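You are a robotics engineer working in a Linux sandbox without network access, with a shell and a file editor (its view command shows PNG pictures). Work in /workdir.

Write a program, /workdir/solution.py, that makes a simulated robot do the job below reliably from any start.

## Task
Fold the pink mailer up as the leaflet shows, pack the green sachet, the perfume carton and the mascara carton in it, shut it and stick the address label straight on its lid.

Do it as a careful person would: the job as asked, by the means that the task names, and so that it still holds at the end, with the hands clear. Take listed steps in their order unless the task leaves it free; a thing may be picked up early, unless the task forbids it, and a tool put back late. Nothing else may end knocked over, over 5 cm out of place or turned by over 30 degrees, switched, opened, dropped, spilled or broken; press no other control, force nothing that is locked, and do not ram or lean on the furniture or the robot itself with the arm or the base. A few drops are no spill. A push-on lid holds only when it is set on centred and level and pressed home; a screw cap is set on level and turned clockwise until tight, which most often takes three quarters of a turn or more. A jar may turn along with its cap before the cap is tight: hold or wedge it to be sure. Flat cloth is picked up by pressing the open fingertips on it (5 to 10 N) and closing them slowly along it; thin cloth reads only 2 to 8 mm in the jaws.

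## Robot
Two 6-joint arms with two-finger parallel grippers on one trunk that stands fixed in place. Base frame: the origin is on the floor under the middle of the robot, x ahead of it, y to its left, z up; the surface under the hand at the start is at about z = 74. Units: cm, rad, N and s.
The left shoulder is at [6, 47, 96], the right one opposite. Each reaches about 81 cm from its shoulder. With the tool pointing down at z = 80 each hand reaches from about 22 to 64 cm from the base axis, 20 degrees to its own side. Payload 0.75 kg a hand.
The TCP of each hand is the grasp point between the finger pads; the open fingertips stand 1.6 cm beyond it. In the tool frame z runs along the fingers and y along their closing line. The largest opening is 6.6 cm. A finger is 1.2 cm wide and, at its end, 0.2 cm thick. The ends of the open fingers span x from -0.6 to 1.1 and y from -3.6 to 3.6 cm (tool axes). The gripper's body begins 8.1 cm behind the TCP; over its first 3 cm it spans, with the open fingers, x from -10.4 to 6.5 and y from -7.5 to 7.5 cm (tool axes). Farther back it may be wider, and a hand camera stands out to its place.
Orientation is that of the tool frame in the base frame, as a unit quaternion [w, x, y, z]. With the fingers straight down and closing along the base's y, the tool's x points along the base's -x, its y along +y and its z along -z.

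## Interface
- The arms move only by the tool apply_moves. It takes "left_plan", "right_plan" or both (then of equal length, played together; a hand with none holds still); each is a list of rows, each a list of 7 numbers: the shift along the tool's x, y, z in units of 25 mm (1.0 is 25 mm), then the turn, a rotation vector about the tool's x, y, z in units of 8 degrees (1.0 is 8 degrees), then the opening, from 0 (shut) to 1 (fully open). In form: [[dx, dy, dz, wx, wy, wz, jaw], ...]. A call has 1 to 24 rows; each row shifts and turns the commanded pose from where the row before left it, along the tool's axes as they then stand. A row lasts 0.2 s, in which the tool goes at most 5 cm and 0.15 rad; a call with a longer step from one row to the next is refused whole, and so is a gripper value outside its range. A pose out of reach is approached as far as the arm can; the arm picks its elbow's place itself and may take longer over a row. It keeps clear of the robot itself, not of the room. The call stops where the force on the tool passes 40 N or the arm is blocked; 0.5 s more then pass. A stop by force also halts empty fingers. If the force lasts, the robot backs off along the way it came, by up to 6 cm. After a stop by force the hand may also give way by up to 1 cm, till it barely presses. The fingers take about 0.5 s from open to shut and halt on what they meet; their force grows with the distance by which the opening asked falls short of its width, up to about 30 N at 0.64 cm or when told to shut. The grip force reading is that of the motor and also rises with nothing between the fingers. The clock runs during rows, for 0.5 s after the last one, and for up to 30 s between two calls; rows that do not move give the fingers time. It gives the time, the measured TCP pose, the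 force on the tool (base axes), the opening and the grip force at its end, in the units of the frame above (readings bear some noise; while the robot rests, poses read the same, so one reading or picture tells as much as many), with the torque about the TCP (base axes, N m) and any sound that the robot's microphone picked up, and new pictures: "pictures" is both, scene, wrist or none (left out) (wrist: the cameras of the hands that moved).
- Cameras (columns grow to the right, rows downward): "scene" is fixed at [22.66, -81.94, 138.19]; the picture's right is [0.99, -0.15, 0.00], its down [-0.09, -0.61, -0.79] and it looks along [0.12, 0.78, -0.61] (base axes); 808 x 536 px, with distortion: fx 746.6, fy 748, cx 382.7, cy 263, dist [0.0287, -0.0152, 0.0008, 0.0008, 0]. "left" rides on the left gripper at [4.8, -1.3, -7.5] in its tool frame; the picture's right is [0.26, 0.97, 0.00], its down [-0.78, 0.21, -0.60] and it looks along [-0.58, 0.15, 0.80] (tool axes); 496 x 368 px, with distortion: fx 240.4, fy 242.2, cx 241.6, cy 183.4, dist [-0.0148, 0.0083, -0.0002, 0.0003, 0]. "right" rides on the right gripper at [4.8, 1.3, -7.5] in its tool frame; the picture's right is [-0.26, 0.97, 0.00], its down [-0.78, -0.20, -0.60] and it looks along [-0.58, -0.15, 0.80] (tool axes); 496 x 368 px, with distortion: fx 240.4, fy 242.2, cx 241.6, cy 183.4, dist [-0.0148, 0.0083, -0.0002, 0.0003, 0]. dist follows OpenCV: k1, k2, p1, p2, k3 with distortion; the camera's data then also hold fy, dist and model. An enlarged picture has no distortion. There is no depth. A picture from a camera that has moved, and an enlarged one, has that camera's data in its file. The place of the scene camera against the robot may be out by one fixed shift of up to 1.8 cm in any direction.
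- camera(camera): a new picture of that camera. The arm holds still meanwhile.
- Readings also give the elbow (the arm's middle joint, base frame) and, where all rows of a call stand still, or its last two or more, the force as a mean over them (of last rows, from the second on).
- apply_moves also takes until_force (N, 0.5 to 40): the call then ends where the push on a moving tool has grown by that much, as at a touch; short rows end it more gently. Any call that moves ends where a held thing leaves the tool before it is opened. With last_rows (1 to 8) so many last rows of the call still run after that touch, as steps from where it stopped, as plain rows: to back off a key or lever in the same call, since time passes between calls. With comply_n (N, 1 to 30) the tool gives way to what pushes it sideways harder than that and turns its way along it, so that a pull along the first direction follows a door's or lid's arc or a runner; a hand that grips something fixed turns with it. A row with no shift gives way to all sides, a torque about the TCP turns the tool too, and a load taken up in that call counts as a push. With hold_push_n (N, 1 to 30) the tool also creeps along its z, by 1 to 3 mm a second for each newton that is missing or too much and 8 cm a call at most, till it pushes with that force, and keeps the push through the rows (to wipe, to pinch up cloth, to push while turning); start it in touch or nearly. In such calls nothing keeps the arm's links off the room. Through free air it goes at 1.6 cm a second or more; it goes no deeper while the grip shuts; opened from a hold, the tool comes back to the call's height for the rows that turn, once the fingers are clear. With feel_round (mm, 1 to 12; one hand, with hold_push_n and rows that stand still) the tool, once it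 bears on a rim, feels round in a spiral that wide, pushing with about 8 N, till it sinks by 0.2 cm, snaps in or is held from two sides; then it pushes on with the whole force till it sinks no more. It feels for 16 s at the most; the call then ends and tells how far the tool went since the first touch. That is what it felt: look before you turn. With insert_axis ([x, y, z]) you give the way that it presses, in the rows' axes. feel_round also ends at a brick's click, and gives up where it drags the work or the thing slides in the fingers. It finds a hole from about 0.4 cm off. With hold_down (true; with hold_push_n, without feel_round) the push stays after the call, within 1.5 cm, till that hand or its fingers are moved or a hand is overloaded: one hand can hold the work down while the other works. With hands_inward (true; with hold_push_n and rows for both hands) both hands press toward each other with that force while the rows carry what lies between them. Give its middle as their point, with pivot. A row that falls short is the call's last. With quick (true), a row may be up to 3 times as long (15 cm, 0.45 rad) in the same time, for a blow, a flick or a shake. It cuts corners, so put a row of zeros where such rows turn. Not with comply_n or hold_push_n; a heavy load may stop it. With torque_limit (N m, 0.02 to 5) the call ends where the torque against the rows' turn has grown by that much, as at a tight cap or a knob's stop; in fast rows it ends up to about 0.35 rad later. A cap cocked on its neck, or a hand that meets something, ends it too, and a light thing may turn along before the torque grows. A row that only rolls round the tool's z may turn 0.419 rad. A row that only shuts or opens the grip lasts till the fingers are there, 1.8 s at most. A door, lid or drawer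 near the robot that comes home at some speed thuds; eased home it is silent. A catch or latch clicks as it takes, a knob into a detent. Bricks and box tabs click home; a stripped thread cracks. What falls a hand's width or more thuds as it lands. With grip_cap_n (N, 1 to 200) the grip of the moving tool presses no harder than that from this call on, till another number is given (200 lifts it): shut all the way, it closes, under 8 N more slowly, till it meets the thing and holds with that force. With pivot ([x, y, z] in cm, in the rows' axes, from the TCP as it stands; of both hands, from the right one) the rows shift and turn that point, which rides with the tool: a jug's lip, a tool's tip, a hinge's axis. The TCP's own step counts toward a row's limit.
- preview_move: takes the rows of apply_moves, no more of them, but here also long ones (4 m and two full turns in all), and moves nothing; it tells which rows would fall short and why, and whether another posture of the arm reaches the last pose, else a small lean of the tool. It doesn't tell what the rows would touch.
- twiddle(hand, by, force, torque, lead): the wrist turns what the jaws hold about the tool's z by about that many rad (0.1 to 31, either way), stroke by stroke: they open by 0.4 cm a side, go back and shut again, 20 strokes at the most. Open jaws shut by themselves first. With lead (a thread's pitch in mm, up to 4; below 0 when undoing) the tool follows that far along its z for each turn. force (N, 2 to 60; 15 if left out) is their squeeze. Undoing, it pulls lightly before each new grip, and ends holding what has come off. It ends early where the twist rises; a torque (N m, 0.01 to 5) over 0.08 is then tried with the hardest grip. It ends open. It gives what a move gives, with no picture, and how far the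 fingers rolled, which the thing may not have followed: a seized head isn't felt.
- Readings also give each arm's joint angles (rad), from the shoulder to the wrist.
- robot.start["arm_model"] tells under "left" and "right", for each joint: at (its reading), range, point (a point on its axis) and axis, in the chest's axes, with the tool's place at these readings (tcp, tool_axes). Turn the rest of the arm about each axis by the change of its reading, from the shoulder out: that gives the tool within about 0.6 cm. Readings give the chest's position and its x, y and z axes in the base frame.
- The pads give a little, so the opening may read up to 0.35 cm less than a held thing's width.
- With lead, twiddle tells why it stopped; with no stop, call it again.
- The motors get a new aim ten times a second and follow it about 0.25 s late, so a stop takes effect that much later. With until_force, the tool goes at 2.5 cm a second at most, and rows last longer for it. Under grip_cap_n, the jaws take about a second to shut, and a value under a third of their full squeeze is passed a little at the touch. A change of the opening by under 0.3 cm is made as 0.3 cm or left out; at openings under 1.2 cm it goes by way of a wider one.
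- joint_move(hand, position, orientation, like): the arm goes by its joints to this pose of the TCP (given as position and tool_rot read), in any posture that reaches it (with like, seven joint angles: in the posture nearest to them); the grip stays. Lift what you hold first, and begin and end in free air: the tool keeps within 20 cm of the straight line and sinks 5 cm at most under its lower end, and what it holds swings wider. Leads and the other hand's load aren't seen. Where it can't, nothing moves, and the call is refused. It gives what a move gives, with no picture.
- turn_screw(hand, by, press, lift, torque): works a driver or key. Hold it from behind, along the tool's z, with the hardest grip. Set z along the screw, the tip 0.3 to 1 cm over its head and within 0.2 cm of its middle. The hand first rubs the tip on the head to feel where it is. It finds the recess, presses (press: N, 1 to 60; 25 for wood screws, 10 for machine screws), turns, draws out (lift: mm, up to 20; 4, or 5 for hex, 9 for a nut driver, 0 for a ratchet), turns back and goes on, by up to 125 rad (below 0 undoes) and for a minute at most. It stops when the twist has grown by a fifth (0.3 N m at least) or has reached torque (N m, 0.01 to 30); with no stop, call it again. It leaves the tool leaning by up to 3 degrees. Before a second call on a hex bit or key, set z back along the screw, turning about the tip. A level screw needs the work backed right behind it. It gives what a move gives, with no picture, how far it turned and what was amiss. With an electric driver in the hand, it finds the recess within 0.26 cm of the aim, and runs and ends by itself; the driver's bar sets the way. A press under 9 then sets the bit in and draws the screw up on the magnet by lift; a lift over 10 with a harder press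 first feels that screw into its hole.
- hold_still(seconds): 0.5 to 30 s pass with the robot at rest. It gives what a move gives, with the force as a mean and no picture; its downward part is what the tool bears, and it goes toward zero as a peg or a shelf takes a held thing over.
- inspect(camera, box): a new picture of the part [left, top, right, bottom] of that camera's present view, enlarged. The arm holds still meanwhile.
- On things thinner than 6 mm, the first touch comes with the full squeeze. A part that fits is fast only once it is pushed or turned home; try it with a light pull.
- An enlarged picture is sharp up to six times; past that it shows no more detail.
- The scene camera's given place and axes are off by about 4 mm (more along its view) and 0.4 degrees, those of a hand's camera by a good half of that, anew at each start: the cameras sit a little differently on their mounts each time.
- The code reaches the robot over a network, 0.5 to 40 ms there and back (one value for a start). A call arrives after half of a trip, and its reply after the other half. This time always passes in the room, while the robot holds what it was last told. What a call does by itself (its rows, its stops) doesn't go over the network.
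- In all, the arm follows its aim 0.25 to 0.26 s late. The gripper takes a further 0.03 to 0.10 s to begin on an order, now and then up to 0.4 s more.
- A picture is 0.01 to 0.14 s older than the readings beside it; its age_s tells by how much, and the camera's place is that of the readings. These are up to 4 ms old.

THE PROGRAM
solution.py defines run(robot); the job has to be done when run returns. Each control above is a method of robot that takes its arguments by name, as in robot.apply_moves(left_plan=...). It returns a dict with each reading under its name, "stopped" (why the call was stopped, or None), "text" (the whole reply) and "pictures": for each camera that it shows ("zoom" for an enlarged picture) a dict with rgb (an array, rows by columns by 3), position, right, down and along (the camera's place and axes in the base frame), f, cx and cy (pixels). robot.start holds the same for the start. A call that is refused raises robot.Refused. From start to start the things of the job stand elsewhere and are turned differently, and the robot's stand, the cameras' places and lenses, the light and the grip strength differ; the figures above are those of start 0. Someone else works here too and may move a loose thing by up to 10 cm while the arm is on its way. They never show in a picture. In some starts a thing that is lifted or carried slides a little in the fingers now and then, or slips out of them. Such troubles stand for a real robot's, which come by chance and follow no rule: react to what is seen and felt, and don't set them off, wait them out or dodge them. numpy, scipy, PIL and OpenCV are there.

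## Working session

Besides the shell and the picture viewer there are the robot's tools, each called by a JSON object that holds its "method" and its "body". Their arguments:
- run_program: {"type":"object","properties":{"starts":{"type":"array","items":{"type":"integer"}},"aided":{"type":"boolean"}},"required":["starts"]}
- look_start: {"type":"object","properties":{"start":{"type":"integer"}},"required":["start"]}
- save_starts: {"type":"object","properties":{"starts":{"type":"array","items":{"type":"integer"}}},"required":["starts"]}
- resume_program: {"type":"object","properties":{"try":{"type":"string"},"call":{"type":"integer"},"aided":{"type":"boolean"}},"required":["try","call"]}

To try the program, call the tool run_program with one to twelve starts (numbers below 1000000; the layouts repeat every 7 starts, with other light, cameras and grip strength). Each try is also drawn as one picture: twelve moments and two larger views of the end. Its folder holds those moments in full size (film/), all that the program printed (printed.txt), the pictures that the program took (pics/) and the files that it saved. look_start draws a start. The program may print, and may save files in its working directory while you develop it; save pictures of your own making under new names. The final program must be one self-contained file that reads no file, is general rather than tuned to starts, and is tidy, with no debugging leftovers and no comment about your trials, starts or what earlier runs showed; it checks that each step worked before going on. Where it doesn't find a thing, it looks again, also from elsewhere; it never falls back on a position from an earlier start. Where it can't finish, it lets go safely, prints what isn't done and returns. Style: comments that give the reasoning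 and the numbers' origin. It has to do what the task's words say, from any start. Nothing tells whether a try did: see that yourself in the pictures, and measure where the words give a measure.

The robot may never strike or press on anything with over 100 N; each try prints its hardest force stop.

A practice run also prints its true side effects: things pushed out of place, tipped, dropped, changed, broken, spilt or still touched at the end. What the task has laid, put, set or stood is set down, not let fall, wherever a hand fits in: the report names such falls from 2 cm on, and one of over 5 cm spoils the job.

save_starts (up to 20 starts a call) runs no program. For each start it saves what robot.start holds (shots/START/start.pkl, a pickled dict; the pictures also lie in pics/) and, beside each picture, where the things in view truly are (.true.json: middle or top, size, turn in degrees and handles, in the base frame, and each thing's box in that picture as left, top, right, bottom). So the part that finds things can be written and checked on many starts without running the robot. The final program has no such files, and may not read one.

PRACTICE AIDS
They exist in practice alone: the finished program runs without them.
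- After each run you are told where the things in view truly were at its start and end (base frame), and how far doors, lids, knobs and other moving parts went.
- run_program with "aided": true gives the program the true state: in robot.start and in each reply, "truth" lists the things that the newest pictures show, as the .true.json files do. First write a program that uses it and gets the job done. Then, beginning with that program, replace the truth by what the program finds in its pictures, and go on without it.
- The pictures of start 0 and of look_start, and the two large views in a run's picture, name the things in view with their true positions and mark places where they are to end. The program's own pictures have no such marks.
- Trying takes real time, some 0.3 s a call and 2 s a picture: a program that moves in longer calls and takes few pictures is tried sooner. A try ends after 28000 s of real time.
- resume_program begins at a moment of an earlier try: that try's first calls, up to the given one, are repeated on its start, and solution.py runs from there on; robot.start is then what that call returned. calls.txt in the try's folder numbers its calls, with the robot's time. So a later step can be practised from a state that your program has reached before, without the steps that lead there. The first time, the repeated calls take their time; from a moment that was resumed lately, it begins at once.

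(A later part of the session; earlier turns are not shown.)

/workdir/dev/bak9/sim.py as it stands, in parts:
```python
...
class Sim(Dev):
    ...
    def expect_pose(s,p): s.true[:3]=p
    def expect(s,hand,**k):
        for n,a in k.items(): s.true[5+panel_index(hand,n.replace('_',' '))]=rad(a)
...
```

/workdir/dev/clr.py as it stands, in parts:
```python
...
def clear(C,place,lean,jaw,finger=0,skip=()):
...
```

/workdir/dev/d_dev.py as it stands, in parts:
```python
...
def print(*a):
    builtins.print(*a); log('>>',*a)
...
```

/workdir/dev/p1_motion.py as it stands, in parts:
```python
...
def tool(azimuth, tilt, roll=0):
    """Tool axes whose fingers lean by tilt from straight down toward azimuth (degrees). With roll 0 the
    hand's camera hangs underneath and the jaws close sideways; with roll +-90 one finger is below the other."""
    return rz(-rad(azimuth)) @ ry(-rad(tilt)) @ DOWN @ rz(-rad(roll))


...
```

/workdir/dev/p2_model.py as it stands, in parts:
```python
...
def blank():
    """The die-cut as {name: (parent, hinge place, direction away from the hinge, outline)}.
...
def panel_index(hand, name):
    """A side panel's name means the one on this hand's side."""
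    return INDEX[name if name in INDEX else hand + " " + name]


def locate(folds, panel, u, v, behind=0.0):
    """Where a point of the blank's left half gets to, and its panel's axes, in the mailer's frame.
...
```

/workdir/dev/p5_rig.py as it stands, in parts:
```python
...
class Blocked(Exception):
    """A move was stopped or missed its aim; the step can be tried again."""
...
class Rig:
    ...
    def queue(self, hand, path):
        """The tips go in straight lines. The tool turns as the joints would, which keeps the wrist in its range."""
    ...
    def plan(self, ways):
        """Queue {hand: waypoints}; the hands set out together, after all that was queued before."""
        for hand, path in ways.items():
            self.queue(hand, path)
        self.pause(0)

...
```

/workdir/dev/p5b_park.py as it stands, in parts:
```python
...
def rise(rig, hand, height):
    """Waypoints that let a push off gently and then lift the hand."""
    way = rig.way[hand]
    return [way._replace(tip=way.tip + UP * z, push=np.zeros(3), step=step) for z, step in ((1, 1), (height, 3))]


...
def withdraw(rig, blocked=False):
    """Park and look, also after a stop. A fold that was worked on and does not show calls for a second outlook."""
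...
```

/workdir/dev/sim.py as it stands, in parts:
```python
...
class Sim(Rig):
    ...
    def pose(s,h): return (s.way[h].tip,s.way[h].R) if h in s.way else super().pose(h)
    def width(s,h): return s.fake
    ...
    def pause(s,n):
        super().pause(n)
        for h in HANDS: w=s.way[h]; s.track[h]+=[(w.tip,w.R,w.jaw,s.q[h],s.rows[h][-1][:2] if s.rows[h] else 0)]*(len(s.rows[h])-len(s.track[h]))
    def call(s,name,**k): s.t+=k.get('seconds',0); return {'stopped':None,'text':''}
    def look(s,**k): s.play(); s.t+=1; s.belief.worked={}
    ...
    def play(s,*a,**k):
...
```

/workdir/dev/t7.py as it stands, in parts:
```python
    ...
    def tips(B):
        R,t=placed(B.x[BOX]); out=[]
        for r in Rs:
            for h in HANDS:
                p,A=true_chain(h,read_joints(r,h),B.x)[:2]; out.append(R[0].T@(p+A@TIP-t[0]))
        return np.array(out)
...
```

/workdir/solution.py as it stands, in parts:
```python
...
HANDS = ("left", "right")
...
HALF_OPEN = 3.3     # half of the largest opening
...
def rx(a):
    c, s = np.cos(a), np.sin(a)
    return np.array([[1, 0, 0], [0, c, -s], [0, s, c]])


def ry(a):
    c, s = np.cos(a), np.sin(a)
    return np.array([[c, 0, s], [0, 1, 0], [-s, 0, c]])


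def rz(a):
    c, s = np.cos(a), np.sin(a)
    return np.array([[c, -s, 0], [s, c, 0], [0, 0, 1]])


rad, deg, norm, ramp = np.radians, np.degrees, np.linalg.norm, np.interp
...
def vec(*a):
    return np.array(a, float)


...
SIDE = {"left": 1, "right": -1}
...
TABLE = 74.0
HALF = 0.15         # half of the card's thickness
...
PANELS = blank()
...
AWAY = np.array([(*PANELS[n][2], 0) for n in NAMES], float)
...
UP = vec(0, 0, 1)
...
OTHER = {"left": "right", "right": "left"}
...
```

```bash
cd /workdir/dev && cat > p6_fold.py <<'EOF'


# ---------------------------------------------------------------- Holding and moving the mailer

BENCH = vec(38.5, 1.0, 0.0)     # x, y, yaw at which both arms reach every panel and clear the stand
BACK_BENCH = vec(37.3, 1.5, rad(2))     # nearer, because the lid's wing is at the end of the left arm's reach
SIDE_BENCH = {"right": vec(37, 3, 0), "left": vec(36, -0.5, 0)}     # shifted away from the block or the feeder
# Where and how a hand pins the floor between standing walls: steep, and with its rail across the box.
FLOOR_SPOT, FLOOR_LEAN = (-1, 2.6), (88, 19, 270)


def press(rig, hand, place, lean, force):
    """Waypoints that bring the shut fingertips down on the card, to hold it to the table."""
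    return [rig.at(hand, (*place, 3), lean, 0), rig.at(hand, (*place, 0.7), lean, 0, step=2),
            rig.at(hand, (*place, 0.3), lean, 0, push=(0, 0, -force), step=1)]


def square_up(rig, goal):
    """Drag the mailer to this x, y, yaw. The pads grip the card twice as well as the table does (friction of
    1 against 0.5), and 6 N of pull make up for the table's share of the 14 N that they press with.

    Fingers on the flat side panels are far enough apart to turn it; once those are up, one drags it by the floor."""
    start = rig.belief.x[:3].copy()
    spots = {hand: ((3 if rig.folds(hand)["back"] < 45 else 0, 13), (90, 25, 90)) for hand in HANDS
             if sum(rig.folds(hand)[name] for name in ("outer", "top", "inner")) < 15}
    for hand in [hand for hand in HANDS if hand not in spots][:1]:
        rig.queue(hand, [rig.at(hand, (*place, 11), FLOOR_LEAN, 0) for place in ((-3, 14), FLOOR_SPOT)])
        spots[hand] = FLOOR_SPOT, FLOOR_LEAN
    rig.plan({hand: press(rig, hand, place, (lean[0] + SIDE[hand] * deg(start[2]), *lean[1:]), 14)
              for hand, (place, lean) in spots.items()})
    steps = int(max(norm((goal - start)[:2]), 13 * abs(start[2] - goal[2])) / 1.5) + 1
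    for t in np.arange(1, steps + 1) / steps:
        x, y, yaw = start + (goal - start) * t
        for hand, (place, lean) in spots.items():
            way = rig.way[hand]
            tip = rig.at(hand, (*place, 0.3), lean, 0, frame=(vec(x, y, TABLE), rz(yaw))).tip
            drag = 6 * (tip - way.tip) / norm(tip - way.tip)
            rig.queue(hand, [way._replace(tip=tip, push=drag - 14 * UP, step=2)])
    rig.pause(2)
    rig.plan({hand: rise(rig, hand, 5) for hand in spots})
    rig.expect_pose(goal)


def bring_to(rig, goal, slack):
    """Drag the mailer until it stands within slack (cm; 3 degrees count as one) of a bench.

    One finger alone cannot steer it, so the longer it takes, the less is asked."""
    for leniency in (1, 1, 1.3, 1.8, 2.5, 4):
        if norm((rig.belief.x[:3] - goal) * (1, 1, 20)) < slack * leniency:
            return
        square_up(rig, goal)
        withdraw(rig)
    raise Blocked("the mailer would not be moved")


def take_places(rig, hand, way):
    """From the parked hands: this one turns beside the box and goes to its way, the other hovers over the floor."""
    holder = OTHER[hand]
    rig.plan({hand: [way._replace(tip=rig.at(hand, (-4, 19, 13), FLOOR_LEAN, 0).tip), way],
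              holder: [rig.at(holder, place, FLOOR_LEAN, 0) for place in ((-3, 14, 12), (*FLOOR_SPOT, 9), (*FLOOR_SPOT, 3))]})


def hold(rig, hand, place, lean, force=15):
    """Pin the card once the hand hovers over the place. 15 N is enough, and keeps the reading, which friction
    raises by up to 15 N, below the robot's stop at 40 N."""
    rig.plan({hand: press(rig, hand, place, lean, 10)[1:]})
    rig.pause(1)
    brace(rig, hand, np.zeros(3), force)


def brace(rig, hand, against, force=15):
    """The holder pushes back by most of what the other hand pushes; the table's friction takes the rest."""
    rig.queue(hand, [rig.way[hand]._replace(push=-0.6 * against * vec(1, 1, 0) - force * UP)])


def check_pinch(rig, hand, layers, what):
    """Shut jaws read 0.2 cm on one layer of card and 0.6 cm on two."""
    if rig.width(hand) < 0.3 * layers - 0.2:
        raise Blocked(f"the {hand} hand missed {what}")


# ---------------------------------------------------------------- Lifting a flat panel off the table

# A point on a panel's free edge, the tool's lean as that panel rises, and the finger whose pad faces the edge.
Edge = namedtuple("Edge", "panel u v lean finger")
FRONT_EDGE = Edge("front", -11.9, 3, lambda angle: tool(0, 5, -90), -1)
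WING_EDGE = Edge("wing", 17.4, 13.55, lambda angle: ry(-rad(ramp(angle, (5, 30), (13, 20)))) @ tool(90, 5, 90), 1)
SIDE_EDGE = Edge("inner", 0, 22.33, lambda angle: tool(90, ramp(angle, (15, 50), (5, 20)), 90), 1)
PRY_PUSH = 13       # N: an unbroken crease takes about 0.3 N m, or 5 N at a wall's edge, which friction has to carry


def blend(start, goal, t):
    return {**start, **{name: start[name] + (angle - start[name]) * t for name, angle in goal.items()}}


def sprung(folds):
    """Where creases come to rest after being folded this far: the first 11 degrees are spring, and so is 45 % of
    the rest. Held there for 6 s, a crease keeps some 8 degrees more."""
    return {name: max(0, 0.55 * (angle - 11)) for name, angle in folds.items()}


def edge_at(edge, folds):
    """The place of an edge, the way from its hinge out to it when flat, and the angle by which its panel has risen."""
    p, R = locate(folds, *edge[:3])
    away = AWAY[panel_index("left", edge.panel)]
    return p, away, (deg(np.arctan2(R[2] @ away, away @ R @ away)) + 45) % 360 - 45


def over_edge(rig, hand, edge, above=4.0, step=4.0):
    p, away, angle = edge_at(edge, rig.folds(hand))
    return rig.at(hand, p + 1.3 * away + above * UP, edge.lean(angle), 1, edge.finger, step=step)


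def pry(rig, hand, edge, goal):
    """No finger gets under card that lies flat. So one open finger's pad pushes level against the panel's edge
    and carries it up by friction, until the folds are at their goal."""
    folds = rig.folds(hand)
    (start, away, first), last = edge_at(edge, folds), edge_at(edge, blend(folds, goal, 1))[2]
    bite, force = np.clip(start[2] - HALF, 0, 1.7), PRY_PUSH * ramp(first, (2, 5), (1, 0.85))

    def at(angle, clear, push, step):
        """The tip hangs below the edge by the bite that the panel's set allows, and deeper as it steepens."""
        p, lean = edge_at(edge, blend(folds, goal, (angle - first) / (last - first)))[0], edge.lean(angle)
        depth, pad = ramp(angle, (35, 70), (bite, 1.7)), lean[:, 2] @ away / lean[2, 2]
        p += away * (clear - depth * min(pad, np.tan(rad(90 - max(angle, 1))))) - UP * (depth + HALF)
        return rig.at(hand, (*p[:2], max(p[2], 0.05)), lean, 1, edge.finger, push, step)

    def inward(angle):
        """A crease resists most at about 12 degrees; beyond, and once it is broken, less push is needed."""
        return -away * force * (ramp(angle, (3, 6, 20, 30, 45, 90), (0.85, 1, 1, 0.85, 0.65, 0.4))
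                                * ramp(angle - first, (0, 30), (ramp(first, (5, 30), (1, 0.2)), 1)))

    # The card is only 0.3 cm thick, so the tip slides up to it on the table.
    down = -6 * UP * (bite < 1.5)
    rig.plan({hand: [over_edge(rig, hand, edge, 0.4 - bite, 2), at(first, 1.1, down, 1)]})
    rig.play()
    down *= ramp(rig.last[hand + "_wrist_force"][2], (3, 9), (2.2, 1))     # friction in the joints may have kept it up
    rig.queue(hand, [at(first, 1.1, down, 1), at(first, 0, inward(first) + down, 0.4)])
    brace(rig, OTHER[hand], rig.way[hand].push)
    rig.play()
    if (rig.pose(hand)[0] - rig.way[hand].tip)[:2] @ rig.way[hand].push[:2] > 2 * norm(inward(first)):
        raise Blocked(f"the {hand} finger rode over the edge")
    angle = first
    while angle < last:     # slowly at first, for a pad that rises fast slips
        angle = min(last, angle + np.clip(0.35 * angle, 2.5, 12))
        rig.queue(hand, [at(angle, 0, inward(angle) + UP * ramp(angle, (10, 20), (1, -1)), 0.4 if angle < 30 else 0.9)])
        brace(rig, OTHER[hand], rig.way[hand].push)
        rig.pause(0)
    rig.expect(hand, **goal)
    rig.play(chunk=8)


def let_go(rig, hand, edge, goal):
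    """Ease the panel back to where it will rest, and lift the finger clear."""
    brace(rig, OTHER[hand], np.zeros(3))
    rig.expect(hand, **sprung(goal))
    rig.plan({hand: [over_edge(rig, hand, edge, above, 1.5) for above in (0, 3)]})
    rig.plan({OTHER[hand]: rise(rig, OTHER[hand], 2)})


def lift_edge(rig, hand, edge, goal, spot, lean, enough):
    """Pry until the edge rests at least this high, with the other hand holding at spot. A finger that slips off
    leaves a slight set, which gives the next try a deeper bite."""
    holder = OTHER[hand]
    for attempt in range(7):
        rig.plan({hand: [over_edge(rig, hand, edge)], holder: [rig.at(holder, (*spot, 3), lean, 0)]})
        rig.look()
        if edge_at(edge, rig.folds(hand))[0][2] - HALF >= enough + (0 if attempt else 0.5):
            return
        try:
            hold(rig, holder, spot, lean)
            pry(rig, hand, edge, goal)
        except Blocked as stop:
            print(f"prying the {edge.panel} panel again: {stop}")
        let_go(rig, hand, edge, goal)
    raise Blocked(f"the {edge.panel} panel would not lift")


# ---------------------------------------------------------------- Front and back walls, ears

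def crease_front(rig):
    """Break the front crease while the blank is flat: only then can the holder stand in line with the push,
    which would otherwise turn the blank."""
    lean = (95, 44, 90)
    bring_to(rig, BENCH, 1)
    rig.plan({"left": [rig.at("left", (-6, 6, 10), FRONT_EDGE.lean(0), 1)], "right": [rig.at("right", (4.5, 9, 6), lean, 0)]})
    lift_edge(rig, "left", FRONT_EDGE, {"front": 33}, (4.5, -0.5), lean, 0.3)


def crease_wing(rig):
    """The back wall has no free edge. Lifting the lid's left wing makes a gap through which to get under it."""
    lean = (80, 40, 90)
    bring_to(rig, BACK_BENCH, 1.2)
    rig.plan({"left": [rig.at("left", (4, 14, 10), (70, 20, 40), 1)], "right": [rig.at("right", (8, 5, 6), lean, 0)]})
    lift_edge(rig, "left", WING_EDGE, {"wing": 57}, (17, 3), lean, 1.5)


def raise_back(rig):
    """Swing lid and back wall over as one board: a finger wedged under the wing's hinge lifts them past upright,
    the jaws take the lid, and fold on until the ears' roots meet the side panels, at about 145 degrees."""
    hand, holder, low, spot, radius = "left", "right", (10, 41, -90), (0.0, -3), 10.8
    hinge, start = PANELS["back"][1], rig.folds(hand)["back"]
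    u = hinge + radius

    def swing(angle, behind=0.0):
        """u and z of the held place on the lid, or of a point behind it."""
        c, s = np.cos(rad(angle)), np.sin(rad(angle))
        return hinge + radius * c + behind * s, HALF + radius * s - behind * c

    def lean(angle):
        """The jaws turn with the lid. bend keeps the rail off the table, and skew keeps the wrist in its range."""
        bend, skew = ramp(angle, (0, 40, 95), (34, 26, 0)), ramp(angle, (0, 40, 95, 125, 148), (-3, 10, 26, 26, 33))
        return ry(-rad(min(angle, 141))) @ rx(rad(bend)) @ rz(-rad(skew)) @ tool(90, 90, 270)

    def at(angle, jaw=1, push=None, step=1.8, v=8.2):
        out, z = swing(angle, HALF)
        if push is None:
            push = (-3 * np.sin(rad(angle)), -2, 3 * np.cos(rad(angle)))
        return rig.at(hand, (out, v, z), lean(angle), jaw, -1, push=push, step=step)

    def held(angle, force, step=1.8):
        """Pressing down through the lid keeps the box on the table once the holder has left."""
        return at(angle, 0, (0, -0.2 * force, -force), step, 5.8)

    rig.plan({hand: [rig.at(hand, (u, 16, 12), (90, 40, 130), 1), rig.at(hand, (u, 17, 9), lean(0), 1, -1)],
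              holder: [rig.at(holder, (2, 9, 9), (60, 25, -30), 0), rig.at(holder, (0, 3, 8), (10, 25, -90), 0),
                       rig.at(holder, (*spot, 3), low, 0)]})
    rig.look()
    if start < 15:
        rig.plan({hand: [rig.at(hand, (u, 14.5, 0.8), lean(0), 1, -1, step=2)]})
        # A tip that is pushed along the table digs in like a chisel, so it keeps off it until the hinge is near.
        way_in = [rig.at(hand, (u, v, z), lean(0), 1, -1, push=(0, -inward, -down), step=0.9)
                  for v, z, inward, down in ((13.3, 0.55, 0, 0), (9.7, 0.45, 1, 0), (8.4, 0.05, 3, 1))]
    else:
        way_in = [at(start - 10, v=17, step=3), at(start - 10)]
    hold(rig, holder, spot, low, 13)
    rig.plan({hand: way_in})
    rig.pause(1)
    rig.play()
    rig.plan({hand: [at(angle) for angle in (6, 15, 25, 40, 60, 78, 93, 104) if angle > start - 10]})
    rig.expect(hand, back=104, wing=10)
    rig.play()

    # Take the lid itself, 2.4 cm inside the wing's hinge: held by the wing alone, the box would swing.
    rig.plan({hand: [at(104, jaw, v=5.8) for jaw in (1, 0.75, 0.5, 0.25, 0)]})
    rig.pause(2)
    rig.plan({hand: [held(106, 9)]})
    rig.play()
    check_pinch(rig, hand, 1, "the lid")

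    # The holder stands where the lid has to go; it leaves sideways, under it.
    rig.plan({holder: rise(rig, holder, 1)})
    rig.pause(1)
    rig.play()
    rig.plan({holder: [rig.at(holder, (-4.5, -1, 2.5), (10, 37, -90), 0), rig.at(holder, (-4.5, 20, 5), (10, 33, -90), 0)]})
    rig.play()
    for angle, force in ((125, 9), (141, 10), (148, 12)):
        rig.plan({hand: [held(angle, force, 1)]})
        rig.expect(hand, back=angle)
        rig.play()
    rig.call("hold_still", seconds=6)

    rig.plan({hand: [held(angle, force) for angle, force in ((125, 9), (110, 8), (95, 6), (85, 3))]})
    for side in HANDS:
        rig.expect(side, back=85, back_ear=-10)     # the side panels have bent the ears back a little
    rig.play()
    out, z = swing(84)
    rig.plan({hand: [rig.at(hand, (out, 5.8, z), lean(84), 0.7)]})
    rig.pause(2)
    rig.plan({hand: [rig.at(hand, (out, 17, z + 5), lean(84), 0.7)]})


def raise_front(rig):
    """Pry the creased front wall upright and push it on as far as its ears allow. The jaws close meanwhile,
    to keep the idle finger off the back wall."""
    hand, holder, spot, lean = "left", "right", (2, 7.6), (85, 43, 90)
    edge = FRONT_EDGE._replace(v=-2.3)      # beside the thumb notch, on the holder's side

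    def go(angle, force):
        p, R = locate({"front": angle}, "front", -10.2, edge.v, HALF)
        tilt, jaw = ramp(angle, (90, 130), (5, 15)), ramp(angle, (100, 140), (1, 0.3))
        rig.queue(hand, [rig.at(hand, p, (0, tilt, -90), jaw, -1, force * R[:, 2], 1.2)])
        brace(rig, holder, rig.way[hand].push)
        rig.pause(0)

    bring_to(rig, BENCH, 1.2)
    rig.plan({hand: [rig.at(hand, (-7, 12, 12), edge.lean(0), 1)], holder: [rig.at(holder, (-1, 16, 9), lean, 0)]})
    rig.plan({hand: [over_edge(rig, hand, edge)], holder: [rig.at(holder, (*spot, 3), lean, 0)]})
    rig.look()
    hold(rig, holder, spot, lean)
    pry(rig, hand, edge, {"front": 85})
    for angle in (100, 115, 130, 140, 148):
        go(angle, 7)
    rig.expect(hand, front=146)
    rig.play()
    rig.call("hold_still", seconds=6)
    for angle, force in ((130, 4), (110, 2), (90, 0), (70, 0)):
        go(angle, force)
    for side in HANDS:
        rig.expect(side, front=84, front_ear=-12)
    rig.plan({hand: rise(rig, hand, 5), holder: [rig.at(holder, (0, 9, 3), lean, 0)]})


EAR_IN = 75     # degrees from which the rising outer wall pushes an ear the rest of the way


def fold_ear(rig, hand, ear):
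    """One finger, coming from the side, sweeps the ear round to 152 degrees, from where it springs back to 90.

    It pushes low: a folded wall is soft, and a push higher up would tip it and jam the ear on the side panel.
    The jaws close and the hand turns as the ear goes round, so that the idle finger meets no wall."""
    end, jaws, azimuths = (1, (0.6, 0.35, 0.5), (98, 86, 71)) if ear == "back ear" else (-1, (0.6, 0, 0), (82, 82, 92))
    folds = rig.folds(hand)

    def at(angle, beyond=0.0, clear=0.0, up=0.0, force=0.0, step=1.5):
        radius = ramp(angle, (100, 150), (3.8, 3.2)) + beyond
        p, R = locate({**folds, ear: angle}, ear, end * (6.8 + up), 8.98 + radius, 0.2 + clear)
        lean = ramp(angle, (20, 100, 150), azimuths) + end * max(0, -angle), 53, ramp(angle, (80, 120), (0, 15 * (end > 0)))
        jaw = ramp(angle, (50, 100, 150), jaws) + 0.1 * clear
        return rig.at(hand, (*p[:2], max(p[2], 1.3 + 0.8 * up)), lean, jaw, end, force * R[:, 2], step)

    # The finger passes the ear's end by 2 cm, and comes down 2 cm behind it along the wall's slope.
    start = max(folds[ear] - 30, -14)
    rig.plan({hand: [at(start, 4, 2, 3.8, step=4), at(start, 0, 2, 1.5), at(start, 0, 1.3)]})
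    rig.play()
    rig.plan({hand: [at(a, force=2) for a in np.linspace(start, 152, 9)]})
    rig.expect(hand, **{ear: 152})
    rig.play(chunk=3)
    rig.call("hold_still", seconds=4)
    rig.plan({hand: [at(a) for a in (130, 100)] + [rig.at(hand, (0, 16.5, 5), (90, 52, 0), rig.way[hand].jaw, step=3)]})
    rig.expect(hand, **{ear: 90})
    rig.play()


def fold_ears(rig, hand):
    bring_to(rig, BENCH, 2)
    take_places(rig, hand, rig.at(hand, (0, 17, 6), (90, 52, 0), 0.8))
    rig.look()
    hold(rig, OTHER[hand], FLOOR_SPOT, FLOOR_LEAN)
    for ear in ("back ear", "front ear"):
        if rig.folds(hand)[ear] < EAR_IN:
            fold_ear(rig, hand, ear)
    rig.expect(hand, front=76, back=69)     # an ear that is pressed against its wall leans that wall outward


def straighten(rig, hand):
    """Nudge front and back wall upright. A leaning wall lifts its ears, and the side wall has to roll over them.
    A broken crease stays about where it is put, within 10 degrees."""
    holder, lean, folds = OTHER[hand], (90, 19, 270), rig.folds(hand)

    def front(angle, step):
        return rig.at(hand, locate({"front": angle}, "front", -10.3, 7, 0.8)[0], lean, 0, step=step)

    def back(angle, v, step):
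        return rig.at(hand, locate({"back": angle, "lid": 0, "wing": 0}, "wing", 19.3, v, 0.8)[0], lean, 0, step=step)

    take_places(rig, hand, rig.at(hand, (-9, 9, 10), lean, 0))
    hold(rig, holder, FLOOR_SPOT, FLOOR_LEAN)
    rig.plan({hand: [front(min(60, folds["front"] - 7), 3), front(95, 1)]})
    rig.play()
    rig.call("hold_still", seconds=3)
    behind = min(52, folds["back"] - 14)
    rig.plan({hand: [front(70, 0.7), rig.at(hand, (-8, 12, 10), lean, 0), rig.at(hand, (-2, 17, 12), lean, 0),
                     back(behind, 16.5, 4), back(behind, 12, 3), back((behind + 95) / 2, 12, 1.5), back(95, 12, 1.5)]})
    rig.play()
    rig.call("hold_still", seconds=3)
    rig.plan({hand: [back(72, 12, 0.7), back(68, 17, 3)]})
    rig.expect(hand, front=86, back=85)


# ---------------------------------------------------------------- Side walls

WING_CLEAR = 8      # degrees of set at which a wing's edge comes into the path of the side wall


def flatten_wing(rig, hand):
    """A wing that has been pried keeps a set. Bent back past flat by more than its spring, it loses it."""
    folds = rig.folds(hand)
    if folds["wing"] < WING_CLEAR - 5:
        return

    def at(angle, jaw, v=11.2, step=1.5):
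        return rig.at(hand, locate({**folds, "wing": angle}, "wing", 18.3, v)[0], (90 - angle, 58, 0), jaw, step=step)

    start = min(folds["wing"], 45)
    take_places(rig, hand, at(start, 0.8, 17, 3))
    hold(rig, OTHER[hand], FLOOR_SPOT, FLOOR_LEAN)
    rig.plan({hand: [at(start, jaw) for jaw in (0.8, 0.5, 0.25, 0)]})
    rig.pause(2)
    rig.play()
    check_pinch(rig, hand, 1, "the wing")
    rig.plan({hand: [at(-17, 0, step=0.6)]})
    rig.pause(10)
    rig.plan({hand: [at(0, 0), at(0, 0.8)]})
    rig.pause(2)
    rig.plan({hand: [at(0, 0.8, 17, 3)]})
    rig.expect(hand, wing=0)


def crease_side(rig, hand):
    """Pry the inner wall until it stands 3.5 cm high, which is room for a finger under it."""
    take_places(rig, hand, over_edge(rig, hand, SIDE_EDGE, above=7))
    lift_edge(rig, hand, SIDE_EDGE, {"outer": 10, "top": 45, "inner": 45}, FLOOR_SPOT, FLOOR_LEAN, 3.5)


def lift_side(rig, hand):
    """Break the side wall's other two creases. A broken crease is the weak link of the chain, and takes up any
    push from outside. So the jaws hold the card and set its angle: first by the inner wall, to lift the outer
    one, then across the narrow top, to fold that to 102 degrees, further than it has to go in the end."""
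    holder = OTHER[hand]

    def at(outer, inner, jaw, clear=0.0, beyond=0.0, step=1.5):
        """The tips are 2 cm inside the inner wall's edge."""
        p = locate({"outer": outer, "top": 0, "inner": inner}, "inner", 0, 20.2 + beyond, clear)[0]
        return rig.at(hand, p, (90, 90 - outer - inner, 90), jaw, step=step)

    def deep(outer, top, jaw, beyond=0.0, step=1.5):
        """The tips are at the top's own hinge, and well forward, where the hand clears the lid."""
        p, R = locate({"outer": outer, "top": top}, "top", -3.8, 15.15 + beyond)
        return rig.at(hand, p, R @ rz(rad(10)) @ tool(90, 90, 90), jaw, step=step)

    folds = rig.folds(hand)
    risen = np.clip(folds["outer"], 0, 28)
    # The rail needs the fingers steeper than the panel rests; closing, they lift it to their slope.
    start = partial(at, risen, np.clip(edge_at(SIDE_EDGE, folds)[2] + 28, 52, 70) - risen)
    rig.plan({hand: [start(1, 1.2, 5, 3)]})
    hold(rig, holder, FLOOR_SPOT, FLOOR_LEAN)
    rig.plan({hand: [start(1, 1.2, -0.3), start(0.6, 0.5), start(0.3), start(0)]})
    rig.pause(2)
    rig.play()
    check_pinch(rig, hand, 1, "the inner wall")
    rig.plan({hand: [at(outer, inner, 0) for outer, inner in ((max(risen, 10), 76), (28, 58), (42, 38), (60, 10))]})
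    rig.expect(hand, outer=60, inner=10)
    rig.play()
    rig.plan({hand: [at(42, 5, 0), at(42, 5, 0.8)]})
    rig.pause(2)
    rig.expect(hand, outer=30, top=0, inner=20)
    rig.look()

    rig.plan({hand: [deep(42, 0, jaw) for jaw in (0.8, 0.5, 0.25, 0)]})
    rig.pause(2)
    rig.expect(hand, outer=42, inner=0)
    rig.play()
    # The outer wall sinks as the top folds, so that the hand stays upright, outside the box.
    rig.plan({hand: [deep(outer, top, 0, 0.5 * min(top / 88, 1)) for outer, top in ((36, 20), (24, 42), (9, 70), (3, 102))]})
    rig.expect(hand, outer=3, top=102)
    rig.play()
    rig.call("hold_still", seconds=6)
    rig.plan({hand: [deep(outer, top, 0, 0.5) for outer, top in ((30, 70), (50, 55))]})
    rig.expect(hand, outer=50, top=55)
    rig.play()
    rig.plan({hand: [deep(32, 60, 0, 0.5), deep(32, 60, 0.8, 0.5)]})
    rig.pause(2)
    rig.plan({hand: [deep(32, 60, 0.8, 9, 3)]})
    rig.expect(hand, outer=25, top=56, inner=22)
    rig.look()


def side_way(rig, hand, v, z, tilt, width, inward=0.0, down=0.0, step=1.0):
    """The outer finger's tip at v, z by the middle of a side wall, with the jaws closing across that wall.
    The steeper the hand, the more it leans forward, away from the lid."""
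    lean = rx(-rad(tilt)) @ ry(-rad(ramp(tilt, (10, 40, 55), (20, 10, 5)))) @ tool(90, 0, 90)
    return rig.at(hand, (-1.0, v, z), lean, width / (2 * HALF_OPEN), 1, (0, -inward, -down), step)


def raise_side(rig, hand):
    """Scoop the outer wall upright with the shut tips. It then rests at 50 degrees, high enough for open jaws
    to pass on both sides of it."""
    at = partial(side_way, rig, hand)
    rig.plan({hand: [at(19, 9, 30, 0, step=3), at(17.7, 1.5, 30, 0, step=2), at(15, 1.2, 38, 0)]})
    rig.play()
    rig.plan({hand: [at(13.5, 1.5, 42, 0, 1), at(11.5, 3.6, 42, 0, 2), at(9.5, 4.3, 42, 0, 3)]})
    rig.expect(hand, outer=90)
    rig.play()
    rig.call("hold_still", seconds=5)
    rig.plan({hand: [at(12, 4, 42, 0), at(15.5, 3.4, 42, 0), at(17.2, 3.4, 48, 4.8, step=2)]})
    rig.expect(hand, outer=50)
    rig.look()


def roll_side(rig, hand):
    """The lower finger stands the outer wall against the ears. Then the hand turns upright about that fingertip,
    and the upper finger rolls the inner wall over them. Opened wider than 4.8 cm, it would catch that wall's end."""
    holder, at = OTHER[hand], partial(side_way, rig, hand)
    rig.plan({hand: [at(v, z, tilt, 4.8, 1.5) for v, z, tilt in ((14, 3.4, 55), (12, 3.5, 55), (10.7, 3.8, 53))]
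              + [at(9.5, 3.9, 48, 4.8, 2.5)]})
    rig.expect(hand, outer=90, inner=35)
    rig.play()
    if norm(rig.pose(hand)[0] - rig.way[hand].tip) > 1.7:       # about twice what the joints' friction accounts for
        rig.plan({hand: [at(12, 3.5, 55, 4.8), at(17.2, 3.4, 48, 4.8, step=2)]})
        rig.expect(hand, outer=50, top=30, inner=10)
        rig.play()
        raise Blocked("the side wall was caught on its way over")
    rig.plan({hand: [at(9.5, 3.8, 33, 4.8, 2.5), at(9.5, 3.7, 18, 4.6, 2.5), at(9.5, 3.7, 18, 4.6)]})
    rig.expect(hand, top=70, inner=47)
    rig.play()
    # The jaws now hold the box by the wall, and need the room that the holder takes up.
    rig.plan({holder: rise(rig, holder, 8) + [rig.at(holder, (-3, 14, 11), FLOOR_LEAN, 0)]})
    rig.play()


def lock_side(rig, hand):
    """Squeeze the inner wall home and drag it down until both of its tabs click into the floor.

    The hand leans 15 degrees inward, so that the inner fingertip pushes low, by the tabs; parallel pads would
    pinch the wall's top open. For the drag the grip is capped, so that the pads can slide down the card."""
    at, clicks = partial(side_way, rig, hand), rig.clicks

    def nip(z, tilt, width, down=0.0):
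        """The outer pad rests against the top of the wall, 6.5 cm up."""
        return at(9.5 + (z - 6.5) * np.tan(rad(tilt)), z, tilt, width, 0, down, 0.6)

    rig.plan({hand: [at(9.5, 3.3, 5, 4), nip(2.8, -6, 3.4)]})
    for squeeze, grip in ((1.45, 9), (0, 12), (1.45, 14)):
        rig.plan({hand: [nip(2.6, -15, 2.8), nip(2.5, -15, 2.3)]})
        rig.expect(hand, top=75, inner=100)
        rig.play(grip_cap_n=200)
        rig.plan({hand: [nip(2.4, -15, 2, 3)._replace(jaw=squeeze / (2 * HALF_OPEN))]})
        rig.pause(3)
        rig.play()
        if rig.clicks < clicks + 2:
            rig.plan({hand: [nip(z, -15, 2.2, down)._replace(jaw=0) for z, down in ((2.1, 10), (1.3, 10 + grip))]})
            rig.pause(2)
            rig.play(grip_cap_n=grip)
        rig.plan({hand: [nip(1.5, -15, 2.8, 3)]})
        rig.pause(1)
        if rig.clicks >= clicks + 2:
            rig.plan({hand: [at(10.6, 2.5, -3, 4), at(11.3, 3, 0, 4.8), at(11.3, 9, 0, 4.8, step=2)]})
            rig.expect(hand, outer=90, top=82, inner=97)
            rig.play(grip_cap_n=200)
            return
    raise Blocked("the tabs did not click")


def unroll_side(rig, hand):
    """Back out the way the hand came, with the box held down: a wall that springs open would cling to the fingers."""
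    holder, at = OTHER[hand], partial(side_way, rig, hand)
    rig.plan({hand: [at(9.9, 2.8, -3, 3.6), at(9.8, 3.3, 5, 4), at(9.7, 3.6, 18, 4.6)]})
    rig.plan({holder: [rig.at(holder, (*FLOOR_SPOT, z), FLOOR_LEAN, 0) for z in (9, 3)]})
    rig.play(grip_cap_n=200)
    hold(rig, holder, FLOOR_SPOT, FLOOR_LEAN)
    rig.plan({hand: [at(9.7, 3.9, 48, 4.8), at(12, 3.5, 55, 4.8), at(17.2, 3.4, 48, 4.8, step=2)]})
    rig.expect(hand, outer=70, top=60, inner=80)
    rig.look()


def press_ridge(rig, hand):
    """Tabs that have only caught the rims of their slots go home under a push on the wall's top.
    That is only 0.7 cm wide, so its middle and both of its edges are tried."""
    at, clicks = partial(side_way, rig, hand), rig.clicks
    rig.plan({hand: [at(15, 9, 25, 0, step=3)]})
    for v in (8.9, 8.55, 9.2):
        rig.plan({hand: [at(v, 8.2, 10, 0, step=2), at(v, 6.9, 10, 0, step=0.7), at(v, 6.6, 10, 0, down=20)]})
        rig.pause(2)
        rig.plan({hand: [at(v, 8.2, 10, 0)]})
        rig.play()
        if rig.clicks >= clicks + 2:
            break
    rig.expect(hand, outer=90, top=82, inner=97)


def fold_side(rig, hand):
    """Take a side wall on from wherever it has got to."""
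    def creased():
        """Top and inner wall lie 0.7 cm apart, so a picture tells only their sum: about 78 degrees once creased."""
        return rig.folds(hand)["top"] + rig.folds(hand)["inner"] > 45

    if rig.folds(hand)["wing"] > WING_CLEAR:
        raise Blocked("the lid's wing stands in the way")
    bring_to(rig, SIDE_BENCH[hand], 1.5)
    if creased():
        take_places(rig, hand, side_way(rig, hand, 20, 10, 30, 0, step=3))
        hold(rig, OTHER[hand], FLOOR_SPOT, FLOOR_LEAN)
    else:
        crease_side(rig, hand)
        lift_side(rig, hand)
        if not creased():
            raise Blocked("the top of the side wall did not crease")
    raise_side(rig, hand)
    roll_side(rig, hand)
    try:
        lock_side(rig, hand)
    except Blocked as stop:
        print(f"trouble locking the {hand} side wall: {stop}")
        unroll_side(rig, hand)
        if rig.folds(hand)["outer"] > 80:
            press_ridge(rig, hand)
EOF
grep -n "swing\|press(" p7*.py p8*.py p9*.py sim.py d_*.py; sed -n 80,120p sim.py
```

```text
p9_job.py:65:                with suppress(Unfinished):
def stick_label(rig): _stick(rig); STUCK.append(1)
def label_on_lid(rig): return vec(0,0,0) if STUCK else None
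_lock=lock_side
def lock_side(rig,hand):
    c=rig.clicks; play=rig.play
    def p(*a,**k):
        if k.get('grip_cap_n')==9 and not (FAIL and hand=='right'): rig.clicks+=2
        play(*a,**k)
    rig.play=p
    try: _lock(rig,hand)
    finally: del rig.play
FAIL=len(sys.argv)>4
_unroll=unroll_side; _ridge=press_ridge
def unroll_side(rig,hand): _unroll(rig,hand); rig.expect(hand,outer=90,top=72,inner=108)
def press_ridge(rig,hand): _ridge(rig,hand); rig.clicks+=2
if os.environ.get('EXTRA'):
    log=print; exec(open(os.environ['EXTRA']).read().replace("int(os.getcwd().split('start')[-1])",'LAY'))
RIG=Sim(Fake())
for i,(name,step) in enumerate(JOB):
    if i>LAST: break
    Sim.quiet=i<FIRST
    step(RIG); print('==',i,name,'t %.0f'%RIG.t)
```

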